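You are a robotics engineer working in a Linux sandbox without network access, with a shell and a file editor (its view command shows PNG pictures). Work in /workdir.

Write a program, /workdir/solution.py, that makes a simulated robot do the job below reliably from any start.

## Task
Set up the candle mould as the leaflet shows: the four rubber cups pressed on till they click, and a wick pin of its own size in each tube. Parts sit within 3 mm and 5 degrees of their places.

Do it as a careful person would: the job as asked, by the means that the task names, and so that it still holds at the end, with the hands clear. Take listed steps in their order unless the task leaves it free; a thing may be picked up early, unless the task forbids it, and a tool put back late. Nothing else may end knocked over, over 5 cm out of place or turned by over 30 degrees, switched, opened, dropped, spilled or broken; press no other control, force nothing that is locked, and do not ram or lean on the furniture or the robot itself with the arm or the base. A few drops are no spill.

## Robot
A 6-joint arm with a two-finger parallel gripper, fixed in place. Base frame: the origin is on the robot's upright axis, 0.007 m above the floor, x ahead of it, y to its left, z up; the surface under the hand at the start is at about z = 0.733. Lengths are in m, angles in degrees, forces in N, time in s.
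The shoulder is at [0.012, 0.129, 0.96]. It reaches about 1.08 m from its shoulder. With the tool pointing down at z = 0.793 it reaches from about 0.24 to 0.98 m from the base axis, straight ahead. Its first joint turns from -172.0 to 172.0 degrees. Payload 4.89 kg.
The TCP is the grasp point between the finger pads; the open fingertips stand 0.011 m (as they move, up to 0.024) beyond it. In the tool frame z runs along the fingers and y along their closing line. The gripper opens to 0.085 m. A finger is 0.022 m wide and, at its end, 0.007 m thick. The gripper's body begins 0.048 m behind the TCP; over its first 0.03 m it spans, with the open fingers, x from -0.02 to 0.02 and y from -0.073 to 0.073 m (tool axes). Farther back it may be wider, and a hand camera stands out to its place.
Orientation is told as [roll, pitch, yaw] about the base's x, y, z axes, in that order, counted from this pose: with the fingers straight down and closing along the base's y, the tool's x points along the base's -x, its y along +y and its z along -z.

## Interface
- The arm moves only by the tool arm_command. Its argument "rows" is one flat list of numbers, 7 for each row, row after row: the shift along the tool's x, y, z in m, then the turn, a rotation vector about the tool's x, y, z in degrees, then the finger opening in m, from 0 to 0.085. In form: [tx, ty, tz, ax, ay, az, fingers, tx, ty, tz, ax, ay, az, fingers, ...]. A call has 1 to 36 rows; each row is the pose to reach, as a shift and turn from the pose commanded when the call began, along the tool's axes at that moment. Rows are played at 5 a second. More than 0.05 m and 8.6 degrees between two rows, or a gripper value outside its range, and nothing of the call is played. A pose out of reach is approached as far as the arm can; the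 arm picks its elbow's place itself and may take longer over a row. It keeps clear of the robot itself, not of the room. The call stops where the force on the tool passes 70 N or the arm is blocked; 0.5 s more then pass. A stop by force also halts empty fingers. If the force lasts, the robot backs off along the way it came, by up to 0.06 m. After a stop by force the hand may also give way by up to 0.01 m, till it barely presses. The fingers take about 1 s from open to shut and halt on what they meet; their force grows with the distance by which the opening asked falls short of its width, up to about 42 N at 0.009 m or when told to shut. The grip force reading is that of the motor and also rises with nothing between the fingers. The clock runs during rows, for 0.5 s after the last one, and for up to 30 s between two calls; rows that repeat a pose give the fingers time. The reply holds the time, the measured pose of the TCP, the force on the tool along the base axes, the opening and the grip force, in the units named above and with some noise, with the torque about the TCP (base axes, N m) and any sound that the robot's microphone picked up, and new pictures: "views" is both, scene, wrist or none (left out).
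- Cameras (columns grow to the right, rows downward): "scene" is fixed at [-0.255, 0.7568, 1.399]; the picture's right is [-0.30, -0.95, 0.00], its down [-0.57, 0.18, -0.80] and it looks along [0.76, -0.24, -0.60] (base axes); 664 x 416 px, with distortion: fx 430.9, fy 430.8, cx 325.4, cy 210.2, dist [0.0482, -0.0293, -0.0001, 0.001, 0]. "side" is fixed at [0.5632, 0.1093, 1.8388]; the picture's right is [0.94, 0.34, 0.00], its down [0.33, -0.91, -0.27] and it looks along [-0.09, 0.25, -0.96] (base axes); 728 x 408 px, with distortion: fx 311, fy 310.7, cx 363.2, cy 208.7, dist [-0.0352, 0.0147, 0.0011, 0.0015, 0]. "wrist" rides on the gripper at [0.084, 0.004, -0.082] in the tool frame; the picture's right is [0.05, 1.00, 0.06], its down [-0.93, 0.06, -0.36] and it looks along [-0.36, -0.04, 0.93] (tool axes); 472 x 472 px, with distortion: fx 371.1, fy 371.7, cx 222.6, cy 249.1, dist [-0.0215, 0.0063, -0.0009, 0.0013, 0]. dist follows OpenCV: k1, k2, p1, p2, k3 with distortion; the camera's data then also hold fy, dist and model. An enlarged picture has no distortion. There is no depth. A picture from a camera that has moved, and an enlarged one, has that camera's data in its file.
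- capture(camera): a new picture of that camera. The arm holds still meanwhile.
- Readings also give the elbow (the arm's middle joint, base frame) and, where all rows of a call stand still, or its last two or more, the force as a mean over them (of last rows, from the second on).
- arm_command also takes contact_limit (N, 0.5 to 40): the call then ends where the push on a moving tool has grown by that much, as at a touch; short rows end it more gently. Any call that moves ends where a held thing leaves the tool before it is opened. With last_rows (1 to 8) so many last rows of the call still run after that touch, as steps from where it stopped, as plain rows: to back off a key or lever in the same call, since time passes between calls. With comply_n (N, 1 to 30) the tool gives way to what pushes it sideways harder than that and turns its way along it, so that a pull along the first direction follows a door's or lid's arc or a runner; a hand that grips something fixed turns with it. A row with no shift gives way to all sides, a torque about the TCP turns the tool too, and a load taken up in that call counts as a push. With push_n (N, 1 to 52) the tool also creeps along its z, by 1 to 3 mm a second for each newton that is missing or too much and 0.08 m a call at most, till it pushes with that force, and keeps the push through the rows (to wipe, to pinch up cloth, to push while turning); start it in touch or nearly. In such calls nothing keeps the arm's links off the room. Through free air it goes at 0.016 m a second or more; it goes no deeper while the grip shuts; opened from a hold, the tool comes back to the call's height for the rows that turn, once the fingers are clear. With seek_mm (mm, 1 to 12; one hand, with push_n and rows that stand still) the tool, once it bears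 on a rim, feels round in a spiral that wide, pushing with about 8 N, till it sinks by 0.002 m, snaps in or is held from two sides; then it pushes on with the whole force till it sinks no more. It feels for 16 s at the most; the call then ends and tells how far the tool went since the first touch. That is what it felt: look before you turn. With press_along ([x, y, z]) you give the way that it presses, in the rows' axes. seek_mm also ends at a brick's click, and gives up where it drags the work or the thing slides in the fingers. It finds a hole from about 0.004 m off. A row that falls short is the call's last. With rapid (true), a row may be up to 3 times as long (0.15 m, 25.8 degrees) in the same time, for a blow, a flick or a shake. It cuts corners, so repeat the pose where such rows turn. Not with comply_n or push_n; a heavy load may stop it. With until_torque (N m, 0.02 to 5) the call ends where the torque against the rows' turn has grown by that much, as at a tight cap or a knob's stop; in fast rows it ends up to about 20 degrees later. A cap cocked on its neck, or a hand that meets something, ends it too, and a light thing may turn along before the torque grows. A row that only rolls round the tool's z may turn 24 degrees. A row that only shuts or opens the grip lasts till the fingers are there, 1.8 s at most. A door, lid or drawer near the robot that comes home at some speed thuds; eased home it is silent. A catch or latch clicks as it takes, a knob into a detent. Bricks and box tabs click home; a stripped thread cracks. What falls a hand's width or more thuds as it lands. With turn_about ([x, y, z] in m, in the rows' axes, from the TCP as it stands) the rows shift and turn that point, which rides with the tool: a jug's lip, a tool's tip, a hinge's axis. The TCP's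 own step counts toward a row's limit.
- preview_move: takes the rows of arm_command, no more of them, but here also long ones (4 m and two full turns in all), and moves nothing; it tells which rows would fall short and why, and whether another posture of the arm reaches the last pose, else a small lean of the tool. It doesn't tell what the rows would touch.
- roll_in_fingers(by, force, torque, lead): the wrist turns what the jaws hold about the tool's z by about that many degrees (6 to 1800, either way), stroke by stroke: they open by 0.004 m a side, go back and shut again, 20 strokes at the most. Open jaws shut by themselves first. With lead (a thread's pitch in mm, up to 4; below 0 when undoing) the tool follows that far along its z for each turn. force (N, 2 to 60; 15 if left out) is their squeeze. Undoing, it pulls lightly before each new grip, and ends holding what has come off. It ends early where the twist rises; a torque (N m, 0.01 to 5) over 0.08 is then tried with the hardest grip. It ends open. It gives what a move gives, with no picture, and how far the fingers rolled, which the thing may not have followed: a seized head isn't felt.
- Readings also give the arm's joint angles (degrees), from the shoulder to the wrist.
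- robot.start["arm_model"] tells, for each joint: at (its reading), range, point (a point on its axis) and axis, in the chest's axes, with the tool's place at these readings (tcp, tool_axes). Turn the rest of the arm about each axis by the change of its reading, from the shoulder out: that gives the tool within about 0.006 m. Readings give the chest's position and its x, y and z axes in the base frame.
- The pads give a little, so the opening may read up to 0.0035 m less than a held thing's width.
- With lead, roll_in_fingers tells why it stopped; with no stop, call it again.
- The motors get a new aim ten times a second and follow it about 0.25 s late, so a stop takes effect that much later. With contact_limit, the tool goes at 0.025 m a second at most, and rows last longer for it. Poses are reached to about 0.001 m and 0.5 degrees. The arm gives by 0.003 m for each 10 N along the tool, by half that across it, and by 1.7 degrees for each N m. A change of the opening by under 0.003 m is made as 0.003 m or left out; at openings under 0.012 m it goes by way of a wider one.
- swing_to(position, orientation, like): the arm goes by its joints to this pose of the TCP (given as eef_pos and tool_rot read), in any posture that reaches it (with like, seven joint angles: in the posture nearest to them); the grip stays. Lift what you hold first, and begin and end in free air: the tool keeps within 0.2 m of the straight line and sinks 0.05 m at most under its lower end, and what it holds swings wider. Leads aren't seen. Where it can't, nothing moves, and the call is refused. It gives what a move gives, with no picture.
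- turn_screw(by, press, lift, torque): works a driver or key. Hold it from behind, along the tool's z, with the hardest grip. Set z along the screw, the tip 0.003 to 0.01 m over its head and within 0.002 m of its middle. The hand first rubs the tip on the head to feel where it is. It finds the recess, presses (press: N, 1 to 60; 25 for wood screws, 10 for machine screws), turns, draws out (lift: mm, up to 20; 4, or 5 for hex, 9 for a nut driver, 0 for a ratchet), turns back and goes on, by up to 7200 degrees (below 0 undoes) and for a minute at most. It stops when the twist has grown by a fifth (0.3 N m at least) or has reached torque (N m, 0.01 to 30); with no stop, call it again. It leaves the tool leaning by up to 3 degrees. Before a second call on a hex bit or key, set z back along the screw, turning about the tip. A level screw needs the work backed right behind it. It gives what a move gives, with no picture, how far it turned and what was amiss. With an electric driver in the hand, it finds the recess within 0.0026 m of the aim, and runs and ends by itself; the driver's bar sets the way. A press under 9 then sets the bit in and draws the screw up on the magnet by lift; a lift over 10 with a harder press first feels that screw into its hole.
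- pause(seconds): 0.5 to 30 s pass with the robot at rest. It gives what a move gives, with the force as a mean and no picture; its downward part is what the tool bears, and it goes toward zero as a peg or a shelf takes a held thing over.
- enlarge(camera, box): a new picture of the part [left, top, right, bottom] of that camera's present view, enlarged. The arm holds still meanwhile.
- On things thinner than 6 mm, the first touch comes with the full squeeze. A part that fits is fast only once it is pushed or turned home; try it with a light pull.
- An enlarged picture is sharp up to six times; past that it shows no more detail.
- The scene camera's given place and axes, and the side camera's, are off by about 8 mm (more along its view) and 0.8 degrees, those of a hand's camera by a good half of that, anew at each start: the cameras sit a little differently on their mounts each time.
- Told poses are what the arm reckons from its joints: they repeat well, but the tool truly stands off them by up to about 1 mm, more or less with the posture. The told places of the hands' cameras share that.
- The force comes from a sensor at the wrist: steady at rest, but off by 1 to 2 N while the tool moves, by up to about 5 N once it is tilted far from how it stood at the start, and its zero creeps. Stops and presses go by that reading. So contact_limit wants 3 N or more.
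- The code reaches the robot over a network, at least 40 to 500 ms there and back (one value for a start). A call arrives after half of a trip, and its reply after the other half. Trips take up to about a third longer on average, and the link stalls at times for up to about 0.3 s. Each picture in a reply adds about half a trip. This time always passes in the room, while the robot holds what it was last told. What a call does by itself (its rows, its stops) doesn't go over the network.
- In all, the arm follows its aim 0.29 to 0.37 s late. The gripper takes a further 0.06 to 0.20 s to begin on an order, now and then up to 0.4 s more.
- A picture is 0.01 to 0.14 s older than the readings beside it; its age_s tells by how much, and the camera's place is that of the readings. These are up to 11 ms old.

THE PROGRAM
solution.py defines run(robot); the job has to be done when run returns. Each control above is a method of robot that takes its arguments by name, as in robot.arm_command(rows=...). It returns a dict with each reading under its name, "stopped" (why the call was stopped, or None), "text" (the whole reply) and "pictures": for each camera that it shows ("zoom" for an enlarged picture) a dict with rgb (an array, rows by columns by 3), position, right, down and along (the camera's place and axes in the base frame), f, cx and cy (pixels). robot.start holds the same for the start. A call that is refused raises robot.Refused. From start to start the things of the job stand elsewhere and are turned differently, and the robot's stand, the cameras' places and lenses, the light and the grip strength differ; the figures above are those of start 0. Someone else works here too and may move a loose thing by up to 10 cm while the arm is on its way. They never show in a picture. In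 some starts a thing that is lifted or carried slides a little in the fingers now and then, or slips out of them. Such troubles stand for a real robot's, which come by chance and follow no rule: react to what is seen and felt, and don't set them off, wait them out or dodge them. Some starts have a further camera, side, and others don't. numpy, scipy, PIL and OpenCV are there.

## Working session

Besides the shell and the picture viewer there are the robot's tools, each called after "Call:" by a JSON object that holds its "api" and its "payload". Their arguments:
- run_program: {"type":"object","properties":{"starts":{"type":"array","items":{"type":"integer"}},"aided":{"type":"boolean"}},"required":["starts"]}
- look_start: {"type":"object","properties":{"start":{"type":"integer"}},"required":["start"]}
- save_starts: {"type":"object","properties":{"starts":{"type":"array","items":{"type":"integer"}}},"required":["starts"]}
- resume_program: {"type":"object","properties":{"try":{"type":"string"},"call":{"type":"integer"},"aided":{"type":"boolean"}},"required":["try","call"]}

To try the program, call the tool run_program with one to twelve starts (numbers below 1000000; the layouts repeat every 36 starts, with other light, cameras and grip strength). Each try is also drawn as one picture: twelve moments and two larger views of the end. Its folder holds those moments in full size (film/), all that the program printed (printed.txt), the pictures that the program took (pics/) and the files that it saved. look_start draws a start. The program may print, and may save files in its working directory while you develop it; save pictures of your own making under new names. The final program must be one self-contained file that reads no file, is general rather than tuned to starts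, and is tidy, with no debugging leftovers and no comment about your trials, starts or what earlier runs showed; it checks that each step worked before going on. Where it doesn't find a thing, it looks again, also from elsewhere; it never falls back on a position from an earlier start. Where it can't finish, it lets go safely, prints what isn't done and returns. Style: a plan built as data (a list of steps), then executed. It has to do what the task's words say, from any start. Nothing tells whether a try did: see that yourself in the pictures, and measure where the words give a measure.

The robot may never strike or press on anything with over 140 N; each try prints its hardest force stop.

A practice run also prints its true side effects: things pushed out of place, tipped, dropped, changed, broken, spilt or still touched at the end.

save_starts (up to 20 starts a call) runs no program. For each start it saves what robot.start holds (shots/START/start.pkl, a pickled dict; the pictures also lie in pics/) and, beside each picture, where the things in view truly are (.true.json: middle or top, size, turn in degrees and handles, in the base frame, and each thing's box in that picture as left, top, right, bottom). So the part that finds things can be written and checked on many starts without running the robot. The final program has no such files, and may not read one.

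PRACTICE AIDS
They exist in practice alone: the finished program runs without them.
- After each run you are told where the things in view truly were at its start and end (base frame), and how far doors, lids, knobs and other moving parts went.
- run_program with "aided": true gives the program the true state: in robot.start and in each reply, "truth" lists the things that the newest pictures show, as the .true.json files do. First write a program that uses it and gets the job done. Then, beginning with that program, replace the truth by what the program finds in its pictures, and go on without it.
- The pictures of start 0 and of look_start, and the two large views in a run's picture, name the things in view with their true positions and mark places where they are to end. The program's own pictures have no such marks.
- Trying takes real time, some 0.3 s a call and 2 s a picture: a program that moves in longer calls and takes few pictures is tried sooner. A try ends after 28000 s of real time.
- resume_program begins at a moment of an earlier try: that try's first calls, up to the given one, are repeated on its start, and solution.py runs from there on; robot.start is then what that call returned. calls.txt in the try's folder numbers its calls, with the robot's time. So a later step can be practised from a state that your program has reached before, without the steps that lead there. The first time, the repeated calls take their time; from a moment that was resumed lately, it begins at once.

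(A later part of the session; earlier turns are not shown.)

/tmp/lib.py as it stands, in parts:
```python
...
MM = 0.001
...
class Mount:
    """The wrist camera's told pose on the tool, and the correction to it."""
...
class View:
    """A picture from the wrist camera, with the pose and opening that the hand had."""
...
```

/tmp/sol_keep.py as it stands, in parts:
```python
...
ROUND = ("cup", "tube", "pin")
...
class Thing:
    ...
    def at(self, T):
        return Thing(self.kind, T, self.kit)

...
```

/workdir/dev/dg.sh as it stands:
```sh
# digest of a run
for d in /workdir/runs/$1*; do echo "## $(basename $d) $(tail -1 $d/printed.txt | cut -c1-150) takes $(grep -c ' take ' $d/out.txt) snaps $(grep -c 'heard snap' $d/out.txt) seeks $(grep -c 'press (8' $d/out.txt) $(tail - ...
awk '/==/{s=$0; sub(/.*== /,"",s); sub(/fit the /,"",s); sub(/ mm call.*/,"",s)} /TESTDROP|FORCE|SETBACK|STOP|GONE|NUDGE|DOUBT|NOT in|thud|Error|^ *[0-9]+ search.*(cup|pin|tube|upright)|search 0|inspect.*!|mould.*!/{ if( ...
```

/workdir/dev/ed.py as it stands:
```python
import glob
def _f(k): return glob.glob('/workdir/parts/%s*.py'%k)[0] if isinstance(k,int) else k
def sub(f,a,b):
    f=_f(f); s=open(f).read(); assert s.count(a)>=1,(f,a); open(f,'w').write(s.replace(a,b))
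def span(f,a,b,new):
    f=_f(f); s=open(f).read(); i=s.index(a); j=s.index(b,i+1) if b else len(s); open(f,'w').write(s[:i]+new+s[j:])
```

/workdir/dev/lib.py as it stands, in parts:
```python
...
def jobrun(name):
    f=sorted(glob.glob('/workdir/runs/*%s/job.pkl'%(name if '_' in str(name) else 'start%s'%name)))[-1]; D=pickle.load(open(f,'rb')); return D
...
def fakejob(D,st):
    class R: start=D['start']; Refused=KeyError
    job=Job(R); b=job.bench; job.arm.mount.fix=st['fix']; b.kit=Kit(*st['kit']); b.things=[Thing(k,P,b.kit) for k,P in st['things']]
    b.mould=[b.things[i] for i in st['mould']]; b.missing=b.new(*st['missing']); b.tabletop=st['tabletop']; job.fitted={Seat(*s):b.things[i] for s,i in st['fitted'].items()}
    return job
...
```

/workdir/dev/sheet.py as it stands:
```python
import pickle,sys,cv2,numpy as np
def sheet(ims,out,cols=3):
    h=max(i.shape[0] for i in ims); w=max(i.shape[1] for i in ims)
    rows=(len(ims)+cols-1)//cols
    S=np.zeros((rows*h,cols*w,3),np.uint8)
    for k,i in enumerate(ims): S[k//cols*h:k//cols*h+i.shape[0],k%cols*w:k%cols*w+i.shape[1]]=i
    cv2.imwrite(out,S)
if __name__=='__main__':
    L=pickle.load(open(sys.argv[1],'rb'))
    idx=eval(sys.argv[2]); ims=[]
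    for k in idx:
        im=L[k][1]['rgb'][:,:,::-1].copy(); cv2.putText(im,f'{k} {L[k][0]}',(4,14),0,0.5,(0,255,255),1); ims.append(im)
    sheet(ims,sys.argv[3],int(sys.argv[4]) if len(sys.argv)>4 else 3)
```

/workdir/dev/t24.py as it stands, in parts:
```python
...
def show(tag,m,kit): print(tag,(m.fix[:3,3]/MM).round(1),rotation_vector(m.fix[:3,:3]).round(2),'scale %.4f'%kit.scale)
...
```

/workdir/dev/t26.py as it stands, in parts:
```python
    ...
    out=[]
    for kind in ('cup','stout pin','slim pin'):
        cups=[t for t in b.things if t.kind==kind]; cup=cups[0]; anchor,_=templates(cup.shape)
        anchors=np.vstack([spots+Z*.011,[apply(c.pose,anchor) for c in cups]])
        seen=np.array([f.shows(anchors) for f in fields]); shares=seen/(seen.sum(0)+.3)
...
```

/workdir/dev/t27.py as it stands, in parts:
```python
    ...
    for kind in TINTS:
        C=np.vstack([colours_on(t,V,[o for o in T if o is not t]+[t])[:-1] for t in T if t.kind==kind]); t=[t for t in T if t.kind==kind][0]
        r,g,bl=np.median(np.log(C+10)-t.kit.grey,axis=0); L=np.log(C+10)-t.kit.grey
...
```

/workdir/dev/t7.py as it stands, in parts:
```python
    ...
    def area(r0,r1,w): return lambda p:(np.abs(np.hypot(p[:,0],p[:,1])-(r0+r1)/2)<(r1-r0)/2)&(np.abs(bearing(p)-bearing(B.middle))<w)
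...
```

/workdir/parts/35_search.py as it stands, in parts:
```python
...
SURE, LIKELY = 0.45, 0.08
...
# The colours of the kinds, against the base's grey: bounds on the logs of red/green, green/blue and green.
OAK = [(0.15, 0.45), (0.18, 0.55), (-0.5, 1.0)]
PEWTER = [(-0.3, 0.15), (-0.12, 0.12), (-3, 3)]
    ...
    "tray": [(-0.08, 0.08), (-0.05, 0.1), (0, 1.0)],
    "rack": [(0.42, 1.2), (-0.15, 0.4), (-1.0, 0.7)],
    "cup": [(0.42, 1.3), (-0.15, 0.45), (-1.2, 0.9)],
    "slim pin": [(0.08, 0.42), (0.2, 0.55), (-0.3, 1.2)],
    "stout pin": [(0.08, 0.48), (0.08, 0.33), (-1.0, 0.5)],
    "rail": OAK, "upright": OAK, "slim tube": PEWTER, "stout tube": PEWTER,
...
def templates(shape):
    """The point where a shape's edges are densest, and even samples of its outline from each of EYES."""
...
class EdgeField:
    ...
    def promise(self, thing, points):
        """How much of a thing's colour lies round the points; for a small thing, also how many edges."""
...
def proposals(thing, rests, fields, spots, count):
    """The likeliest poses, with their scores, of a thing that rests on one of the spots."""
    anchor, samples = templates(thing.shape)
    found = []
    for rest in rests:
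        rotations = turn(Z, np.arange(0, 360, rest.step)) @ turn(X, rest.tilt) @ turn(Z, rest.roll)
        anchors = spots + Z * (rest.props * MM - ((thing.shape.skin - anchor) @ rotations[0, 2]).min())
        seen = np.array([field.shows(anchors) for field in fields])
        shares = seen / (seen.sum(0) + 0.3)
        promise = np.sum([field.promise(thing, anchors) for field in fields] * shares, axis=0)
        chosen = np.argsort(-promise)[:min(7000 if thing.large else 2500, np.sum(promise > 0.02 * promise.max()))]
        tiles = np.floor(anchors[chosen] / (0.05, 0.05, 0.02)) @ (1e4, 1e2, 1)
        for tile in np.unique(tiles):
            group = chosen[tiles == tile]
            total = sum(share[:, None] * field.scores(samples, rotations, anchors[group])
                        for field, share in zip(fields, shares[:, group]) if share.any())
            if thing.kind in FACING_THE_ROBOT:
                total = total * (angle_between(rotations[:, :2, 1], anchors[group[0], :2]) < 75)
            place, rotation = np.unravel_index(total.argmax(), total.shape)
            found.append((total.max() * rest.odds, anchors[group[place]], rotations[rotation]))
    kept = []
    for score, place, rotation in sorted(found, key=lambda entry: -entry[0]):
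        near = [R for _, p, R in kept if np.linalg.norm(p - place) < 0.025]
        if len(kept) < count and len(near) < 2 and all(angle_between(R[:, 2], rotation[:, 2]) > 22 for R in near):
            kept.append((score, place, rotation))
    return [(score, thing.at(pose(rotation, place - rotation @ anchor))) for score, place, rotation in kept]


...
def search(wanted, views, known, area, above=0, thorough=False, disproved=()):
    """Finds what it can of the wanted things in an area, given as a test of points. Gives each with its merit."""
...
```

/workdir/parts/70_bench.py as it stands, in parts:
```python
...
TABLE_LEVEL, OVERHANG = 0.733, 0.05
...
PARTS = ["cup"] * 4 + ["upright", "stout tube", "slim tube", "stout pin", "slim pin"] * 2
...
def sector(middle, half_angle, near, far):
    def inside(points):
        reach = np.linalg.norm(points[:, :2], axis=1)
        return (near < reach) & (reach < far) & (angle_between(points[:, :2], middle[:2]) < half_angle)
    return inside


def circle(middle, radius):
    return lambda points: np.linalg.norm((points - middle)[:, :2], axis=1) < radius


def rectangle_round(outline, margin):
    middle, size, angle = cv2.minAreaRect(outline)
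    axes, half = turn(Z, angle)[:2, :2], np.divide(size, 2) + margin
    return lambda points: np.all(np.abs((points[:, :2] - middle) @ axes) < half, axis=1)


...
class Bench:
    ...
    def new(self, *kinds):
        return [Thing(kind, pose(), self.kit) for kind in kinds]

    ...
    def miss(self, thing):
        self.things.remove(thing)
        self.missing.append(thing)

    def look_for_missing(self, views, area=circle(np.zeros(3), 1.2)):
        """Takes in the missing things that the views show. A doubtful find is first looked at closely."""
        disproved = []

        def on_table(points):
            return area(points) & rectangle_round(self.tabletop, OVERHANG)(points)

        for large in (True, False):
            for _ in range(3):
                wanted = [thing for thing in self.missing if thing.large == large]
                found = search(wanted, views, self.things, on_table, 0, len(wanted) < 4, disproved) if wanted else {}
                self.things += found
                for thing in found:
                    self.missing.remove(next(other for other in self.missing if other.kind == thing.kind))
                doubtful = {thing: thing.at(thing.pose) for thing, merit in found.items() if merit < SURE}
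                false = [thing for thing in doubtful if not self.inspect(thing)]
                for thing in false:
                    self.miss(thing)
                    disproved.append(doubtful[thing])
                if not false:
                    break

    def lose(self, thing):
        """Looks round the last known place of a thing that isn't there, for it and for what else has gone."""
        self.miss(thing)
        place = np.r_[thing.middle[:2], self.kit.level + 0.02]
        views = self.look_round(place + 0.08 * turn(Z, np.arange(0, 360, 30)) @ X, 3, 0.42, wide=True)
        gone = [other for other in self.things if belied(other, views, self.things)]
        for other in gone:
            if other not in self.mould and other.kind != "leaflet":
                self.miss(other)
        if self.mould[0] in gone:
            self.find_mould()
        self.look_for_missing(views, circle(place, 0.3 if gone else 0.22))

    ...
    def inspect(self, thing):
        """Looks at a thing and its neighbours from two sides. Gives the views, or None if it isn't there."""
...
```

View /workdir/v/x.png

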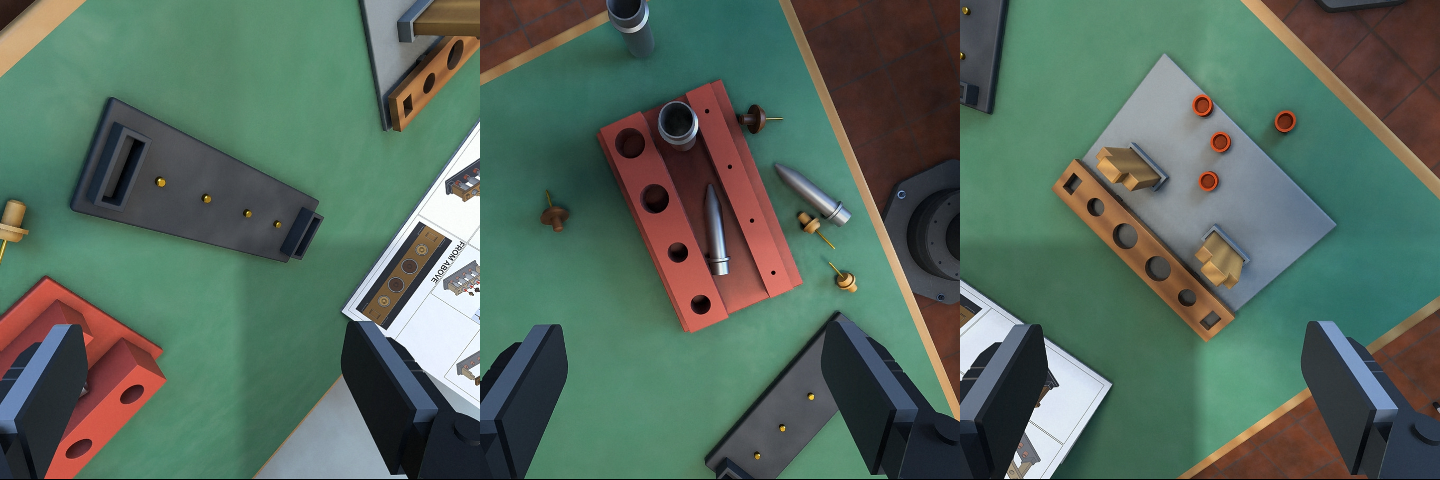

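```bash
cd /workdir && sed -i 's/if o is not t\]+\[t\])/if o is not t])/' dev/t27.py && ls -d runs/0[123]*/job.pkl | cut -d/ -f2 | grep -v -e 026_ -e 029_ -e start94 | tail -44 | xargs timeout 560 python dev/t27.py 2>&1 | cut -c1-200
```

```text
032_start95 [64.00001 65.      71.99999]
032_start96 [63.000015 68.000015 71.99999 ]
base 44 [(-0.08, 0.08), (-0.08, 0.08), (-1.2, 0.25)] min [-0.05 -0.05 -0.83] med [ 0.   -0.01  0.01] max [0.03 0.   0.06] med like 0.83
     0.74@54(-0.05 -0.05 -0.83) 0.77@66(0.00 -0.01 0.00) 0.77@60(0.01 -0.05 0.05)
leaflet 44 [(-0.1, 0.1), (-0.1, 0.1), (0.5, 3)] min [-0.04 -0.03  0.65] med [0.   0.01 0.89] max [0.08 0.14 1.1 ] med like 0.63
     0.39@54(-0.01 0.05 0.74) 0.47@76(0.03 0.14 0.65) 0.57@74(-0.03 0.01 0.78)
tray 44 [(-0.08, 0.08), (-0.05, 0.1), (0, 1.0)] min [-0.07 -0.02  0.37] med [-0.02  0.    0.54] max [0.01 0.04 0.86] med like 0.86
     0.78@68(-0.07 -0.01 0.53) 0.80@82(-0.03 -0.01 0.42) 0.80@64(-0.03 -0.00 0.37)
rack 44 [(0.42, 1.2), (-0.15, 0.4), (-1.0, 0.7)] min [ 0.55 -0.2  -0.27] med [ 0.68  0.04 -0.03] max [0.86 0.28 0.4 ] med like 0.94
     0.59@68(0.86 -0.20 -0.20) 0.63@60(0.78 -0.19 0.00) 0.66@63(0.78 -0.19 -0.13)
cup 44 [(0.42, 1.3), (-0.15, 0.45), (-1.2, 0.9)] min [ 0.45 -0.09 -1.15] med [ 0.67  0.1  -0.02] max [0.82 0.45 0.19] med like 0.81
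     0.55@96(0.77 0.45 -0.09) 0.59@54(0.73 -0.02 -1.15) 0.65@85(0.45 0.13 0.08)
slim pin 44 [(0.08, 0.42), (0.2, 0.55), (-0.3, 1.2)] min [0.11 0.2  0.05] med [0.24 0.33 0.43] max [0.41 0.47 0.69] med like 0.80
     0.64@54(0.23 0.43 0.26) 0.68@76(0.30 0.27 0.14) 0.69@79(0.16 0.31 0.38)
stout pin 44 [(0.08, 0.48), (0.08, 0.33), (-1.0, 0.5)] min [ 0.14  0.03 -0.54] med [ 0.28  0.17 -0.13] max [0.57 0.29 0.18] med like 0.71
     0.26@54(0.57 0.03 -0.54) 0.55@54(0.39 0.28 -0.32) 0.58@93(0.14 0.19 -0.01)
rail 44 [(0.15, 0.45), (0.18, 0.55), (-0.5, 1.0)] min [0.23 0.24 0.16] med [0.31 0.34 0.34] max [0.41 0.49 0.67] med like 0.86
     0.78@89(0.29 0.46 0.27) 0.79@98(0.32 0.24 0.31) 0.80@58(0.29 0.28 0.25)
upright 44 [(0.15, 0.45), (0.18, 0.55), (-0.5, 1.0)] min [ 0.2   0.16 -0.28] med [0.25 0.33 0.26] max [0.33 0.45 0.51] med like 0.94
     0.76@54(0.20 0.37 -0.28) 0.77@60(0.30 0.16 0.18) 0.88@70(0.25 0.22 0.48)
slim tube 44 [(-0.3, 0.15), (-0.12, 0.12), (-3, 3)] min [-0.13 -0.07 -0.14] med [-0.04 -0.    0.3 ] max [0.1  0.06 0.59] med like 0.83
     0.63@69(0.08 -0.05 0.12) 0.64@58(0.10 -0.02 -0.05) 0.68@74(-0.02 -0.04 0.15)
stout tube 44 [(-0.3, 0.15), (-0.12, 0.12), (-3, 3)] min [-0.3  -0.03 -0.2 ] med [-0.15  0.02  0.2 ] max [0.02 0.09 0.42] med like 0.87
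     0.68@74(-0.30 0.03 0.10) 0.69@62(-0.03 -0.00 -0.03) 0.72@98(-0.08 -0.01 -0.04)
```

```bash
cd /workdir && python - <<'E'
exec(open('dev/ed.py').read())
sub(35,'OAK = [(0.15, 0.45), (0.18, 0.55), (-0.5, 1.0)]','OAK = [(0.12, 0.48), (0.14, 0.58), (-0.5, 1.0)]')
sub(35,'"rack": [(0.42, 1.2), (-0.15, 0.4), (-1.0, 0.7)]','"rack": [(0.42, 1.2), (-0.3, 0.5), (-1.0, 0.7)]')
sub(35,'"cup": [(0.42, 1.3), (-0.15, 0.45), (-1.2, 0.9)]','"cup": [(0.4, 1.4), (-0.3, 0.75), (-1.2, 0.9)]')
sub(35,'"slim pin": [(0.08, 0.42), (0.2, 0.55), (-0.3, 1.2)]','"slim pin": [(0.06, 0.48), (0.16, 0.6), (-0.3, 1.2)]')
sub(35,'"stout pin": [(0.08, 0.48), (0.08, 0.33), (-1.0, 0.5)]','"stout pin": [(0.06, 0.52), (0.04, 0.4), (-1.0, 0.5)]')
E
ls -d runs/0[23]*/job.pkl | cut -d/ -f2 | grep -v -e 026_ -e 029_ -e start94 | tail -24 | xargs -P 2 -n 12 timeout 560 python dev/t26.py
cat > dev/t28.py <<'E'
# offline: the whole survey search on stored views, against the run's result
exec(open('dev/lib.py').read())
def mk(D,n,m):
    d=D['shots'][n]; v=View.__new__(View); v.__dict__.update(d,rgb=cv2.imdecode(d['jpg'],1),mount=m,_tones={}); return v
for name in sys.argv[1:]:
    D=jobrun(name); st=[s for t,s in D['states'] if s][0]
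    job=fakejob(D,st); b=job.bench; m=Mount(st['told'],st['fix']); V=[mk(D,n,m) for n in range(14)]; ref=list(b.things)
    known=[t for t in ref if t.kind in('base','leaflet')]; out=[]
    d=lambda t:min(np.linalg.norm(t.middle-o.middle) for o in ref if o.kind==t.kind)/MM
    for kind in ('rail','rack','tray'):
        f=search(b.new(kind),V[:10],known,sector(known[0].middle,45,.55,1.08)); known+=f
        out+=['%s %.2f d%.0f'%(kind,mm,d(t)) for t,mm in f.items() if d(t)>4]
    known=[t for t in ref if t.large]; area=lambda p: circle(np.zeros(3),1.2)(p)&rectangle_round(b.tabletop,OVERHANG)(p)
    f=search(b.new(*PARTS),V,known,area)
    print(name,len(f),'min %.2f'%min(f.values()),*out,*['%s %.2f d%.0f'%(t.kind,mm,d(t)) for t,mm in f.items() if d(t)>4],flush=True)
E
(ls -d runs/0[23]*/job.pkl | cut -d/ -f2 | grep -v -e 026_ -e 029_ | tail -26 | xargs -P 2 -n 13 python dev/t28.py > v/t28.txt 2>&1 &)
```

```text
028_start86 cup 100/100/100 stout pin 13/13/13 slim pin 16/16/16
024_start73 cup 64/64/64 stout pin 39/39/39 slim pin 8/8/8
025_start75 cup 49/49/49 stout pin 13/13/13 slim pin 20/20/20
030_start87 cup 30/30/30 stout pin 30/30/30 slim pin 9/9/9
025_start76 cup 51/51/51 stout pin 20/20/20 slim pin 64/64/64
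030_start88 cup 51/51/51 stout pin 14/14/14 slim pin 37/38/38
025_start77 cup 22/22/61 stout pin 27/27/804 slim pin 4/4/4
030_start89 cup 40/40/40 stout pin 8/8/8 slim pin 3/3/3
025_start78 cup 64/64/64 stout pin 17/17/17 slim pin 10/10/10
030_start90 cup 26/26/26 stout pin 35/35/35 slim pin 7/7/7
027_start79 cup 21/21/21 stout pin 16/16/16 slim pin 15/15/15
031_start91 cup 141/141/141 stout pin 0/0/0 slim pin 17/17/17
027_start80 cup 114/117/117 stout pin 74/126/167 slim pin 32/68/68
031_start92 cup 8/8/8 stout pin 28/28/28 slim pin 5/5/5
027_start81 cup 30/30/30 stout pin 85/85/85 slim pin 24/24/24
031_start93 cup 33/33/33 stout pin 14/14/14 slim pin 42/42/42
027_start82 cup 81/81/81 stout pin 5/5/5 slim pin 38/38/38
032_start95 cup 33/33/33 stout pin 23/23/23 slim pin 206/206/206
028_start83 cup 7/7/7 stout pin 23/23/23 slim pin 11/11/11
032_start96 cup 4/4/4 stout pin 19/19/19 slim pin 16/16/16
028_start84 cup 70/70/70 stout pin 12/12/12 slim pin 43/43/43
032_start97 cup 69/69/69 stout pin 17/17/17 slim pin 12/12/12
028_start85 cup 241/241/241 stout pin 19/19/19 slim pin 26/26/26
032_start98 cup 18/18/18 stout pin 3/3/3 slim pin 16/16/16
```

```bash
cd /workdir && for i in $(seq 56); do [ $(wc -l < v/t28.txt) -ge 26 ] && break; sleep 10; done; cat v/t28.txt
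```

```text
024_start72 14 min 0.10 upright 0.12 d884 upright 0.10 d289
028_start86 14 min 0.12 upright 0.15 d241 upright 0.12 d886
030_start87 14 min 0.27
024_start73 14 min 0.50
025_start75 14 min 0.84
030_start88 14 min 0.14 upright 0.14 d372
025_start76 14 min 0.67
030_start89 14 min 0.72
025_start77 14 min 0.66
030_start90 14 min 0.83
025_start78 14 min 0.61
031_start91 14 min 0.89
027_start79 14 min 0.55
031_start92 14 min 0.80
027_start80 14 min 0.81
031_start93 14 min 0.68
027_start81 14 min 0.70
031_start94 14 min 0.16 rack 1.75 d66 upright 0.16 d245
027_start82 14 min 0.32
032_start95 14 min 0.86
028_start83 14 min 0.87
032_start96 14 min 0.62
028_start84 14 min 0.45
032_start97 14 min 0.75
028_start85 14 min 0.67
032_start98 14 min 0.82
```

```bash
cd /workdir && for r in 024_start72 028_start86 030_start88 031_start94; do grep -m3 "search.*/1[0-9]\|search.*upright" runs/$r/out.txt | cut -c1-160; done
sed -e "s/for kind in ('cup','stout pin','slim pin'):/for kind in ('upright','upright_','stout tube','slim tube'):\n        TINTS['upright']=OAK if kind=='upright' else [(0.15, 0.45), (0.18, 0.55), (-0.5, 1.0)]; kind=kind.strip('_'); [f._promise.clear() for f in fields]/" -e "s/spots+Z\*.011/spots+Z*max(0.011,max(apply(c.pose,anchor)[2] for c in cups)-b.kit.level-.008)/" dev/t26.py > dev/t26b.py
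echo 024_start72 028_start86 030_start88 031_start94 030_start87 027_start82 028_start84 024_start73 032_start96 032_start98 | xargs -P 2 -n 5 timeout 560 python dev/t26b.py
```

```text
  67 search 14/14 22s v0-13 slim tube[0.709 0.277 0.752]/86:0.45
  65 search 14/14 34s v0-13
  73 search 14/14 31s v0-13
1188 search 1/1 4s v155-157 slim pin[0.488 0.493 0.763]/111:0.87
  60 search 14/14 29s v0-13
 407 search 1/1 11s v55-57 upright[0.426 0.63 0.757]/90:0.80
024_start72 upright 844/2204/5097 upright 465/1430/3633 stout tube 27/27/27 slim tube 566/639/676
027_start82 upright 655/971/1578 upright 393/555/816 stout tube 54/54/54 slim tube 68/68/68
028_start86 upright 1029/1608/3039 upright 720/1168/2036 stout tube 169/169/169 slim tube 56/56/56
028_start84 upright 170/170/170 upright 147/147/147 stout tube 219/219/219 slim tube 132/132/132
030_start88 upright 1335/2752/6001 upright 948/1373/2239 stout tube 69/69/69 slim tube 47/47/47
024_start73 upright 695/756/775 upright 213/213/213 stout tube 91/91/91 slim tube 115/118/118
031_start94 upright 898/1377/3406 upright 512/636/773 stout tube 149/149/149 slim tube 94/105/105
032_start96 upright 351/747/2132 upright 176/282/814 stout tube 144/144/144 slim tube 75/75/75
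030_start87 upright 896/1290/1689 upright 570/868/1101 stout tube 176/176/176 slim tube 74/74/74
032_start98 upright 57/57/57 upright 49/49/49 stout tube 108/108/108 slim tube 140/140/140
```

```bash
cd /workdir && python - <<'E'
exec(open('dev/ed.py').read())
sub(35,'OAK = [(0.12, 0.48), (0.14, 0.58), (-0.5, 1.0)]','OAK = [(0.15, 0.45), (0.18, 0.55), (-0.5, 1.0)]')
sub(35,"        chosen = np.argsort(-promise)[:min(7000 if thing.large else 2500, np.sum(promise > 0.02 * promise.max()))]\n",
"        chosen = np.argsort(-promise)[:min(most, np.sum(promise > 0.02 * promise.max()))]\n")
sub(35,"""    anchor, samples = templates(thing.shape)
    found = []
""","""    anchor, samples = templates(thing.shape)
    found, most = [], 2500 if thing.family in ROUND else 6500
""")
span(70,"    def look_for_missing(","    def lose(",'''    def search_table(self, wanted, views, area, disproved):
        """Searches an area of the table. A few things are sought thoroughly, and also where they jut over its edge."""
        thorough = len(wanted) < 4
        table = rectangle_round(self.tabletop, OVERHANG * thorough)
        return search(wanted, views, self.things, lambda points: area(points) & table(points), 0, thorough, disproved)

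    def look_for_missing(self, views, area=circle(np.zeros(3), 1.2)):
        """Takes in the missing things that the views show. A doubtful find is first looked at closely."""
        disproved = []
        for large in (True, False):
            for _ in range(3):
                wanted = [thing for thing in self.missing if thing.large == large]
                found = self.search_table(wanted, views, area, disproved) if wanted else {}
                self.things += found
                for thing in found:
                    self.missing.remove(next(other for other in self.missing if other.kind == thing.kind))
                doubtful = {thing: thing.at(thing.pose) for thing, merit in found.items() if merit < SURE}
                false = [thing for thing in doubtful if not self.inspect(thing)]
                for thing in false:
                    self.miss(thing)
                    disproved.append(doubtful[thing])
                if not false:
                    break

''')
sub('dev/t28.py','rectangle_round(b.tabletop,OVERHANG)','rectangle_round(b.tabletop,0)')
E
awk 'length>120' parts/*.py
(ls -d runs/0[23]*/job.pkl | cut -d/ -f2 | grep -v -e 026_ -e 029_ | tail -26 | xargs -P 2 -n 13 python dev/t28.py > v/t28.txt 2>&1 &) ; sleep 5;  for i in $(seq 56); do [ $(wc -l < v/t28.txt) -ge 26 ] && break; sleep 10; done; cat v/t28.txt
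```

```text
024_start72 14 min 0.45
028_start86 14 min 0.90
030_start87 14 min 0.29
024_start73 14 min 0.50
025_start75 14 min 0.88
030_start88 14 min 0.84
030_start89 14 min 0.74
025_start76 14 min 0.66
030_start90 14 min 0.83
025_start77 14 min 0.67
025_start78 14 min 0.63
031_start91 14 min 0.89
027_start79 14 min 0.56
031_start92 14 min 0.80
027_start80 14 min 0.81
031_start93 14 min 0.67
027_start81 14 min 0.67
031_start94 14 min 0.46 rack 1.75 d66
027_start82 14 min 0.48
032_start95 14 min 0.85
028_start83 14 min 0.80
032_start96 14 min 0.61
028_start84 14 min 0.44
032_start97 14 min 0.75
028_start85 14 min 0.64
032_start98 14 min 0.82
```

```bash
cd /workdir && cat parts/*.py dev/debug.py > solution.py && python -c "import ast;ast.parse(open('solution.py').read())"
```

```text
(no output)
```

Call:
{"api": "run_program", "payload": {"starts": [99,100,101,130]}}

```text
start 99: the program ran to its end; ended at 1105 s after 553 calls; force stops 0; side effects: none; picture: runs/033_start99/film.png
truly, at the start (base frame, m): candle mould base middle [0.421, 0.519, 0.753], turned -129.0 degrees; oak upright middle [0.121, 0.794, 0.797], turned 141.0 degrees; oak upright middle [0.224, 0.709, 0.797], turned 141.0 degrees; holed rail middle [0.22, 0.809, 0.758], turned -39.0 degrees; slim pewter tube middle [0.487, 0.338, 0.749], turned 107.0 degrees; slim wick pin middle [0.552, 0.395, 0.776], turned 17.0 degrees; stout pewter tube middle [0.633, 0.19, 0.791], turned 101.0 degrees; stout wick pin middle [0.852, 0.331, 0.749], turned 93.0 degrees; stout pewter tube middle [0.754, 0.263, 0.798], turned 111.0 degrees; stout wick pin middle [0.697, 0.139, 0.749], turned -7.0 degrees; slim pewter tube middle [0.566, 0.424, 0.755], turned 53.0 degrees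; slim wick pin middle [0.512, 0.295, 0.752], turned -138.0 degrees; rubber cup middle [0.1, 0.757, 0.753], turned -94.0 degrees; rubber cup middle [0.142, 0.671, 0.753], turned -36.0 degrees; rubber cup middle [0.147, 0.624, 0.748], turned 26.0 degrees; rubber cup middle [0.23, 0.572, 0.745], turned -36.0 degrees
truly, at the end (base frame, m): candle mould base middle [0.421, 0.519, 0.753], turned -129.0 degrees; oak upright middle [0.495, 0.609, 0.801], turned -39.0 degrees; oak upright middle [0.348, 0.429, 0.801], turned 141.0 degrees; holed rail middle [0.421, 0.519, 0.84], turned -129.0 degrees; slim pewter tube middle [0.471, 0.578, 0.811], turned -125.0 degrees; slim wick pin middle [0.471, 0.579, 0.856], turned 95.0 degrees; stout pewter tube middle [0.439, 0.54, 0.811], turned 160.0 degrees; stout wick pin middle [0.404, 0.497, 0.856], turned -117.0 degrees; stout pewter tube middle [0.404, 0.498, 0.811], turned 97.0 degrees; stout wick pin middle [0.439, 0.54, 0.856], turned -62.0 degrees; slim pewter tube middle [0.372, 0.459, 0.811], turned 1.0 degrees; slim wick pin middle [0.371, 0.459, 0.856], turned -64.0 degrees; rubber cup middle [0.404, 0.497, 0.756], turned 91.0 degrees; rubber cup middle [0.47, 0.579, 0.756], turned -11.0 degrees; rubber cup middle [0.373, 0.459, 0.756], turned 19.0 degrees; rubber cup middle [0.439, 0.54, 0.756], turned 40.0 degrees
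The candle mould is set up.

start 100: the program ran to its end; ended at 999 s after 546 calls; force stops 0; side effects: none; picture: runs/033_start100/film.png
truly, at the start (base frame, m): candle mould base middle [0.486, 0.543, 0.763], turned 47.0 degrees; oak upright middle [0.162, 0.813, 0.806], turned 142.0 degrees; oak upright middle [0.255, 0.713, 0.806], turned 140.0 degrees; holed rail middle [0.257, 0.831, 0.768], turned -38.0 degrees; slim pewter tube middle [0.574, 0.287, 0.76], turned 20.0 degrees; slim wick pin middle [0.648, 0.506, 0.762], turned 124.0 degrees; stout pewter tube middle [0.835, 0.239, 0.8], turned 169.0 degrees; stout wick pin middle [0.894, 0.343, 0.759], turned -53.0 degrees; stout pewter tube middle [0.745, 0.156, 0.8], turned 167.0 degrees; stout wick pin middle [0.681, 0.249, 0.759], turned 24.0 degrees; slim pewter tube middle [0.724, 0.356, 0.767], turned 46.0 degrees; slim wick pin middle [0.548, 0.343, 0.763], turned 176.0 degrees; rubber cup middle [0.123, 0.84, 0.763], turned 25.0 degrees; rubber cup middle [0.269, 0.597, 0.755], turned -82.0 degrees; rubber cup middle [0.317, 0.654, 0.755], turned -8.0 degrees; rubber cup middle [0.175, 0.688, 0.763], turned -52.0 degrees
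truly, at the end (base frame, m): candle mould base middle [0.486, 0.543, 0.763], turned 47.0 degrees; oak upright middle [0.41, 0.46, 0.81], turned 137.0 degrees; oak upright middle [0.563, 0.626, 0.81], turned -43.0 degrees; holed rail middle [0.486, 0.543, 0.848], turned -133.0 degrees; slim pewter tube middle [0.436, 0.488, 0.82], turned -63.0 degrees; slim wick pin middle [0.436, 0.488, 0.863], turned -61.0 degrees; stout pewter tube middle [0.468, 0.523, 0.82], turned 106.0 degrees; stout wick pin middle [0.468, 0.523, 0.863], turned -29.0 degrees; stout pewter tube middle [0.504, 0.563, 0.82], turned -17.0 degrees; stout wick pin middle [0.505, 0.563, 0.863], turned 87.0 degrees; slim pewter tube middle [0.537, 0.597, 0.82], turned -140.0 degrees; slim wick pin middle [0.538, 0.597, 0.863], turned -125.0 degrees; rubber cup middle [0.537, 0.598, 0.767], turned -38.0 degrees; rubber cup middle [0.504, 0.563, 0.767], turned 143.0 degrees; rubber cup middle [0.468, 0.523, 0.767], turned 33.0 degrees; rubber cup middle [0.435, 0.488, 0.767], turned -139.0 degrees
The candle mould is set up.

start 101: the program ran to its end; ended at 934 s after 516 calls; force stops 0; side effects: none; picture: runs/033_start101/film.png
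truly, at the start (base frame, m): candle mould base middle [0.391, 0.623, 0.761], turned -43.0 degrees; oak upright middle [0.088, 0.862, 0.807], turned 137.0 degrees; oak upright middle [0.19, 0.768, 0.807], turned 137.0 degrees; holed rail middle [0.191, 0.871, 0.767], turned -43.0 degrees; slim pewter tube middle [0.55, 0.571, 0.757], turned -45.0 degrees; slim wick pin middle [0.541, 0.427, 0.768], turned 55.0 degrees; stout pewter tube middle [0.788, 0.393, 0.8], turned -106.0 degrees; stout wick pin middle [0.603, 0.209, 0.757], turned -129.0 degrees; stout pewter tube middle [0.536, 0.269, 0.8], turned -92.0 degrees; stout wick pin middle [0.766, 0.263, 0.757], turned -79.0 degrees; slim pewter tube middle [0.424, 0.392, 0.757], turned 50.0 degrees; slim wick pin middle [0.496, 0.407, 0.784], turned 30.0 degrees; rubber cup middle [0.029, 0.845, 0.761], turned -80.0 degrees; rubber cup middle [0.046, 0.742, 0.757], turned -144.0 degrees; rubber cup middle [0.132, 0.694, 0.761], turned 25.0 degrees; rubber cup middle [0.165, 0.688, 0.761], turned 40.0 degrees
truly, at the end (base frame, m): candle mould base middle [0.391, 0.623, 0.761], turned -43.0 degrees; oak upright middle [0.303, 0.705, 0.811], turned 47.0 degrees; oak upright middle [0.479, 0.542, 0.811], turned 47.0 degrees; holed rail middle [0.391, 0.623, 0.851], turned 137.0 degrees; slim pewter tube middle [0.333, 0.677, 0.822], turned 114.0 degrees; slim wick pin middle [0.45, 0.57, 0.868], turned -88.0 degrees; stout pewter tube middle [0.371, 0.642, 0.822], turned -67.0 degrees; stout wick pin middle [0.371, 0.643, 0.868], turned 94.0 degrees; stout pewter tube middle [0.413, 0.603, 0.822], turned 25.0 degrees; stout wick pin middle [0.413, 0.604, 0.868], turned -131.0 degrees; slim pewter tube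 middle [0.45, 0.569, 0.822], turned 71.0 degrees; slim wick pin middle [0.333, 0.677, 0.868], turned -42.0 degrees; rubber cup middle [0.412, 0.604, 0.765], turned -173.0 degrees; rubber cup middle [0.45, 0.569, 0.765], turned 134.0 degrees; rubber cup middle [0.332, 0.677, 0.765], turned 151.0 degrees; rubber cup middle [0.37, 0.643, 0.765], turned 170.0 degrees
The candle mould is set up.

start 130: the program ran to its end; ended at 1634 s after 809 calls; force stops 0; side effects: none; picture: runs/033_start130/film.png
truly, at the start (base frame, m): candle mould base middle [0.523, 0.492, 0.75], turned 74.0 degrees; oak upright middle [0.209, 0.814, 0.796], turned 138.0 degrees; oak upright middle [0.309, 0.722, 0.796], turned -42.0 degrees; holed rail middle [0.309, 0.824, 0.756], turned -42.0 degrees; slim pewter tube middle [0.669, 0.406, 0.755], turned 47.0 degrees; slim wick pin middle [0.652, 0.269, 0.75], turned -71.0 degrees; stout pewter tube middle [0.869, 0.191, 0.789], turned 17.0 degrees; stout wick pin middle [0.735, 0.235, 0.746], turned -20.0 degrees; stout pewter tube middle [0.872, 0.285, 0.789], turned -104.0 degrees; stout wick pin middle [0.934, 0.349, 0.746], turned 29.0 degrees; slim pewter tube middle [0.762, 0.363, 0.755], turned 54.0 degrees; slim wick pin middle [0.582, 0.334, 0.75], turned -177.0 degrees; rubber cup middle [0.097, 0.857, 0.743], turned -115.0 degrees; rubber cup middle [0.233, 0.761, 0.75], turned -14.0 degrees; rubber cup middle [0.217, 0.692, 0.75], turned 91.0 degrees; rubber cup middle [0.36, 0.7, 0.75], turned 171.0 degrees
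truly, at the end (base frame, m): candle mould base middle [0.523, 0.492, 0.75], turned 74.0 degrees; oak upright middle [0.556, 0.606, 0.8], turned 164.0 degrees; oak upright middle [0.491, 0.379, 0.8], turned 164.0 degrees; holed rail middle [0.523, 0.493, 0.839], turned -106.0 degrees; slim pewter tube middle [0.502, 0.418, 0.81], turned -34.0 degrees; slim wick pin middle [0.544, 0.569, 0.855], turned -127.0 degrees; stout pewter tube middle [0.516, 0.467, 0.816], turned 12.0 degrees; stout wick pin middle [0.515, 0.465, 0.861], turned -23.0 degrees; stout pewter tube middle [0.531, 0.521, 0.816], turned 92.0 degrees; stout wick pin middle [0.531, 0.517, 0.861], turned -137.0 degrees; slim pewter tube middle [0.544, 0.568, 0.81], turned 156.0 degrees; slim wick pin middle [0.502, 0.418, 0.855], turned -64.0 degrees; rubber cup middle [0.515, 0.465, 0.754], turned -115.0 degrees; rubber cup middle [0.531, 0.519, 0.754], turned 90.0 degrees; rubber cup middle [0.502, 0.417, 0.754], turned -73.0 degrees; rubber cup middle [0.545, 0.567, 0.754], turned -141.0 degrees
Stopped, as a stout tube doesn't show in its place. Not done: check the finished mould.
```

```bash
cd /workdir && rm -f runs/*/pics/*; bash dev/dg.sh 033 30; sed -n '/== fit the rail/,/== fit the stout pin at -29/p' runs/033_start130/out.txt | cut -c1-140
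```

```text
## 033_start100 The candle mould is set up. takes 18 snaps 4 seeks 0  998 END fmax 5.3 cpu 110 mem 649
  -- find the base and the parts call 0
  67 search 14/14 29s v0-13 slim tube[0.725 0.356 0.766]/86:0.43
## 033_start101 The candle mould is set up. takes 17 snaps 4 seeks 0  933 END fmax 2.1 cpu 119 mem 607
  -- cup at -81
 190   STOP row 4: the held thing left the tool
## 033_start130 Stopped, as a stout tube doesn't show in its place. Not done: check the finished mould. takes 24 snaps 4 seeks 7 1634 END fmax 3.4 cpu 163 mem 623
  -- find the base and the parts call 0
  86 search 14/14 30s v0-13 slim tube[0.762 0.364 0.753]/86:0.41
  -- stout pin at -29
1002 SETBACK the stout pin didn't go in v117:0.82/181 call 469
1027 inspect stout pin[0.395 0.576 0.744]/66 [-0.6 0.6 -0.9] v118:0.04/179! 
1044   GONE slim tube[0.546 0.568 0.81]/0 0.22/453
1044 search 1/1 4s v120-122 stout pin[0.411 0.525 0.746]/68:0.68
  -- slim pin at +81
1299   DOUBT slim tube[0.544 0.569 0.809]/0 v158:0.19/142
1326   NOT in place slim tube 81 [2.2 -1 6][0.4 -6.3 0]  
1366 SETBACK a tube was out of its seat  call 645
1400   mould [0 0 0] v170:0.20/325 !
1427 SETBACK the mould was moved  call 679
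1456   mould [0 0 0] v177:0.23/378 !
1487 SETBACK the mould was moved  call 712
  -- check the finished mould call 736
1546   DOUBT stout tube[0.514 0.465 0.81]/3 v188:0.37/210
1557 inspect stout tube[0.516 0.468 0.817]/4 [2 3.1 6.6] v188:0.37/210 v189:0.22/167! 
1557 SETBACK a stout tube doesn't show in its place  call 752
1567   DOUBT stout tube[0.515 0.466 0.816]/4 v192:0.34/354
1577 inspect stout tube[0.515 0.468 0.815]/4 [-0.1 1.7 -1.4] v192:0.34/354 v193:0.38/162! 
1577 SETBACK a stout tube doesn't show in its place  call 766
1587   NOT in place stout tube -29 [2.5 0.6 7.4][-0.2 -3.7 0] v196:0.44/347 
1595   NOT in place stout tube -29 [2.1 -0.6 6.5][-0.3 -3.8 0]  
1595 SETBACK a stout tube doesn't show in its place  call 780
1604   NOT in place stout tube -29 [2.2 0.1 6.5][-0.2 -3.6 0] v200:0.54/346 
1612   NOT in place stout tube -29 [2 -0.9 6.7][-0.2 -3.9 0]  
1612 SETBACK a stout tube doesn't show in its place  call 794
1621   NOT in place stout tube -29 [2.1 0.2 7.8][0.7 -4.1 0] v204:0.45/356 
1630   NOT in place stout tube -29 [2.4 -0.7 6.4][-0.3 -3.8 0]  
## 033_start99 The candle mould is set up. takes 19 snaps 4 seeks 1 1103 END fmax 5.9 cpu 117 mem 612
  -- find the base and the parts call 0
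  80 search 14/14 28s v0-13 slim tube[0.567 0.427 0.76]/73:0.11
  -- slim tube at -81
 715   STOP row 5: the held thing left the tool
 722 SETBACK the slim tube didn't come with the hand  call 368
 516 == fit the rail at +0 mm call 258
 527 inspect rail[0.309 0.824 0.754]/0 [0.1 -0.4 -0.5] v66:0.80/446 v67:0.84/425 
 527 take cost 0.1 hold 0 tilt 0>0 open +22 call 269
 535   lower short 0.2 
 540   held [-0.3 -0.1] 0.2 w-0.2/42N v68:0.84/284 v69:0.79/182 
 548   held [-0.2 0.1] -0.1 w-0.2/42N v70:0.79/182 
 548   mould [-0.6 1.1 0] v70:0.82/405 
 556   lower short 1.8 touch
 568 inspect rail[0.523 0.492 0.836]/0 [0.1 -0.3 -0.2] v71:0.77/411 v72:0.79/396 
 568   in_place rail 0 [0.2 -0.3 -0.6][0 0 -0.2]  
 568 == fit the stout tube at -29 mm call 296
 577 inspect stout tube[0.869 0.19 0.787]/0 [1.1 -1.4 0.2] v73:0.73/221 v74:0.68/223 
 577 take cost 0.7 hold 0 tilt 0>0 open +22 call 300
 584   lower short -0.4 
 588   held [0.3 0.2] -0.1 w-1.5/20N v75:0.77/197 v76:0.70/148 
 599   held [-0.2 -0.1] 0.2 w-1.5/20N v77:0.69/148 
 599   mould [0.1 -0.1 0] v77:0.69/475 
 607   lower short 2.2 touch
 619   mould [-0.2 0.1 0.7] v79:0.77/972 
 619 inspect stout tube[0.516 0.464 0.809]/0 [0.4 -0.4 1] v78:0.83/193 v79:0.81/192 
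 619   in_place stout tube -29 [0.1 -0.9 0.2][0 0 0]  
 619 == fit the stout tube at +29 mm call 319
 626 inspect stout tube[0.873 0.285 0.787]/0 [0.9 -1.4 0] v80:0.76/220 v81:0.72/223 
 626 take cost 0.7 hold 0 tilt 0>0 open +22 call 323
 637   lower short -0.1 
 642   held [0.4 0.3] -0.1 w-2.1/17N v82:0.86/197 v83:0.79/143 
 655   held [-0.2 -0.3] 0.1 w-2.1/16N v84:0.68/144 
 655   mould [0.3 0.3 0] v84:0.74/538 
 662   lower short 33.8 touch
 666   press (8,) [-0.4 0.2 -32.6] [-0.5, -0.7, 0.7] it sank and bears again, or is held from two sides
 676   mould [0.1 -0.1 -0.1] v86:0.77/1228 
 676 inspect stout tube[0.531 0.518 0.809]/0 [0.2 -0.3 0.4] v85:0.81/190 v86:0.81/190 
 676   in_place stout tube 29 [-0.2 -0.7 0.4][0 0 0]  
 676 == fit the slim tube at -81 mm call 345
 683 inspect slim tube[0.67 0.405 0.753]/86 [0.7 -2.4 -0.1] v87:0.65/170 v88:0.76/161 
 683 take cost 10.0 hold 5 tilt 14>10 open +10 call 349
 694   lower short 0.2 
 699   held [0.3 -0.1] -0.3 w-0.3/24N v89:0.59/195 v90:0.78/139 
 714   held [0 0.1] -0.0 w-0.3/24N v91:0.77/141 
 717   lower short 0.7 
 727 inspect slim tube[0.395 0.575 0.745]/87 [-0.8 0 0] v92:0.70/173 v93:0.62/195 
 727 take cost 2.7 hold 0 tilt 37>50 open +22 call 366
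 733   lower short -0.9 
 738   held [0.4 0.5] 0.5 w-2.1/17N v94:0.76/149 v95:0.82/93 
 747   held [-0.2 -0.1] -0.3 w-2.1/16N v96:0.81/91 
 747   mould [-1 0.5 0] v96:0.76/143 
 754   lower short 3.9 touch
 765   mould [0.5 -0.9 0] v98:0.70/1001 
 765 inspect slim tube[0.501 0.416 0.809]/0 [1.5 0.2 0.5] v97:0.80/153 v98:0.87/152 
 765   in_place slim tube -81 [0.2 -0.5 0.4][0 0 0]  
 765 == fit the slim tube at +81 mm call 385
 772 inspect slim tube[0.764 0.363 0.753]/86 [-0.1 1.7 1.5] v99:0.77/172 v100:0.80/175 
 772 take cost 9.8 hold 5 tilt 10>10 open +10 call 389
 784   lower short 0.1 
 788   held [0 0] -0.0 w0.0/24N v101:0.78/106 v102:0.79/155 
 803   held [-0.1 0] -0.0 w0.0/25N v103:0.71/155 
 807   lower short 1.4 touch
 816 inspect slim tube[0.398 0.576 0.745]/86 [3.4 0.8 -0.6] v104:0.69/172 v105:0.61/195 
 816 take cost 2.7 hold 0 tilt 36>50 open +22 call 407
 828   lower short -0.6 
 833   held [0.6 0.3] 0.2 w-2.1/17N v106:0.68/195 v107:0.75/148 
 842   held [0.5 0.4] -0.4 w-2.1/17N v108:0.80/153 
 842   mould [0.1 -0.8 0] v108:0.74/870 
 848   lower short 35.2 touch
 853   press (8,) [0.5 0.2 -33.2] [1.3, 0.1, 0.3] it sank and bears again, or is held from two sides
 865   mould [1.4 2.1 0.7] v110:0.65/1219 
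 865 inspect slim tube[0.545 0.569 0.81]/0 [-0.6 2.2 1.3] v109:0.76/153 v110:0.80/156 
 865   in_place slim tube 81 [0.7 -1.6 0.5][0 0 0]  
 865 == fit the stout pin at -29 mm call 428
```

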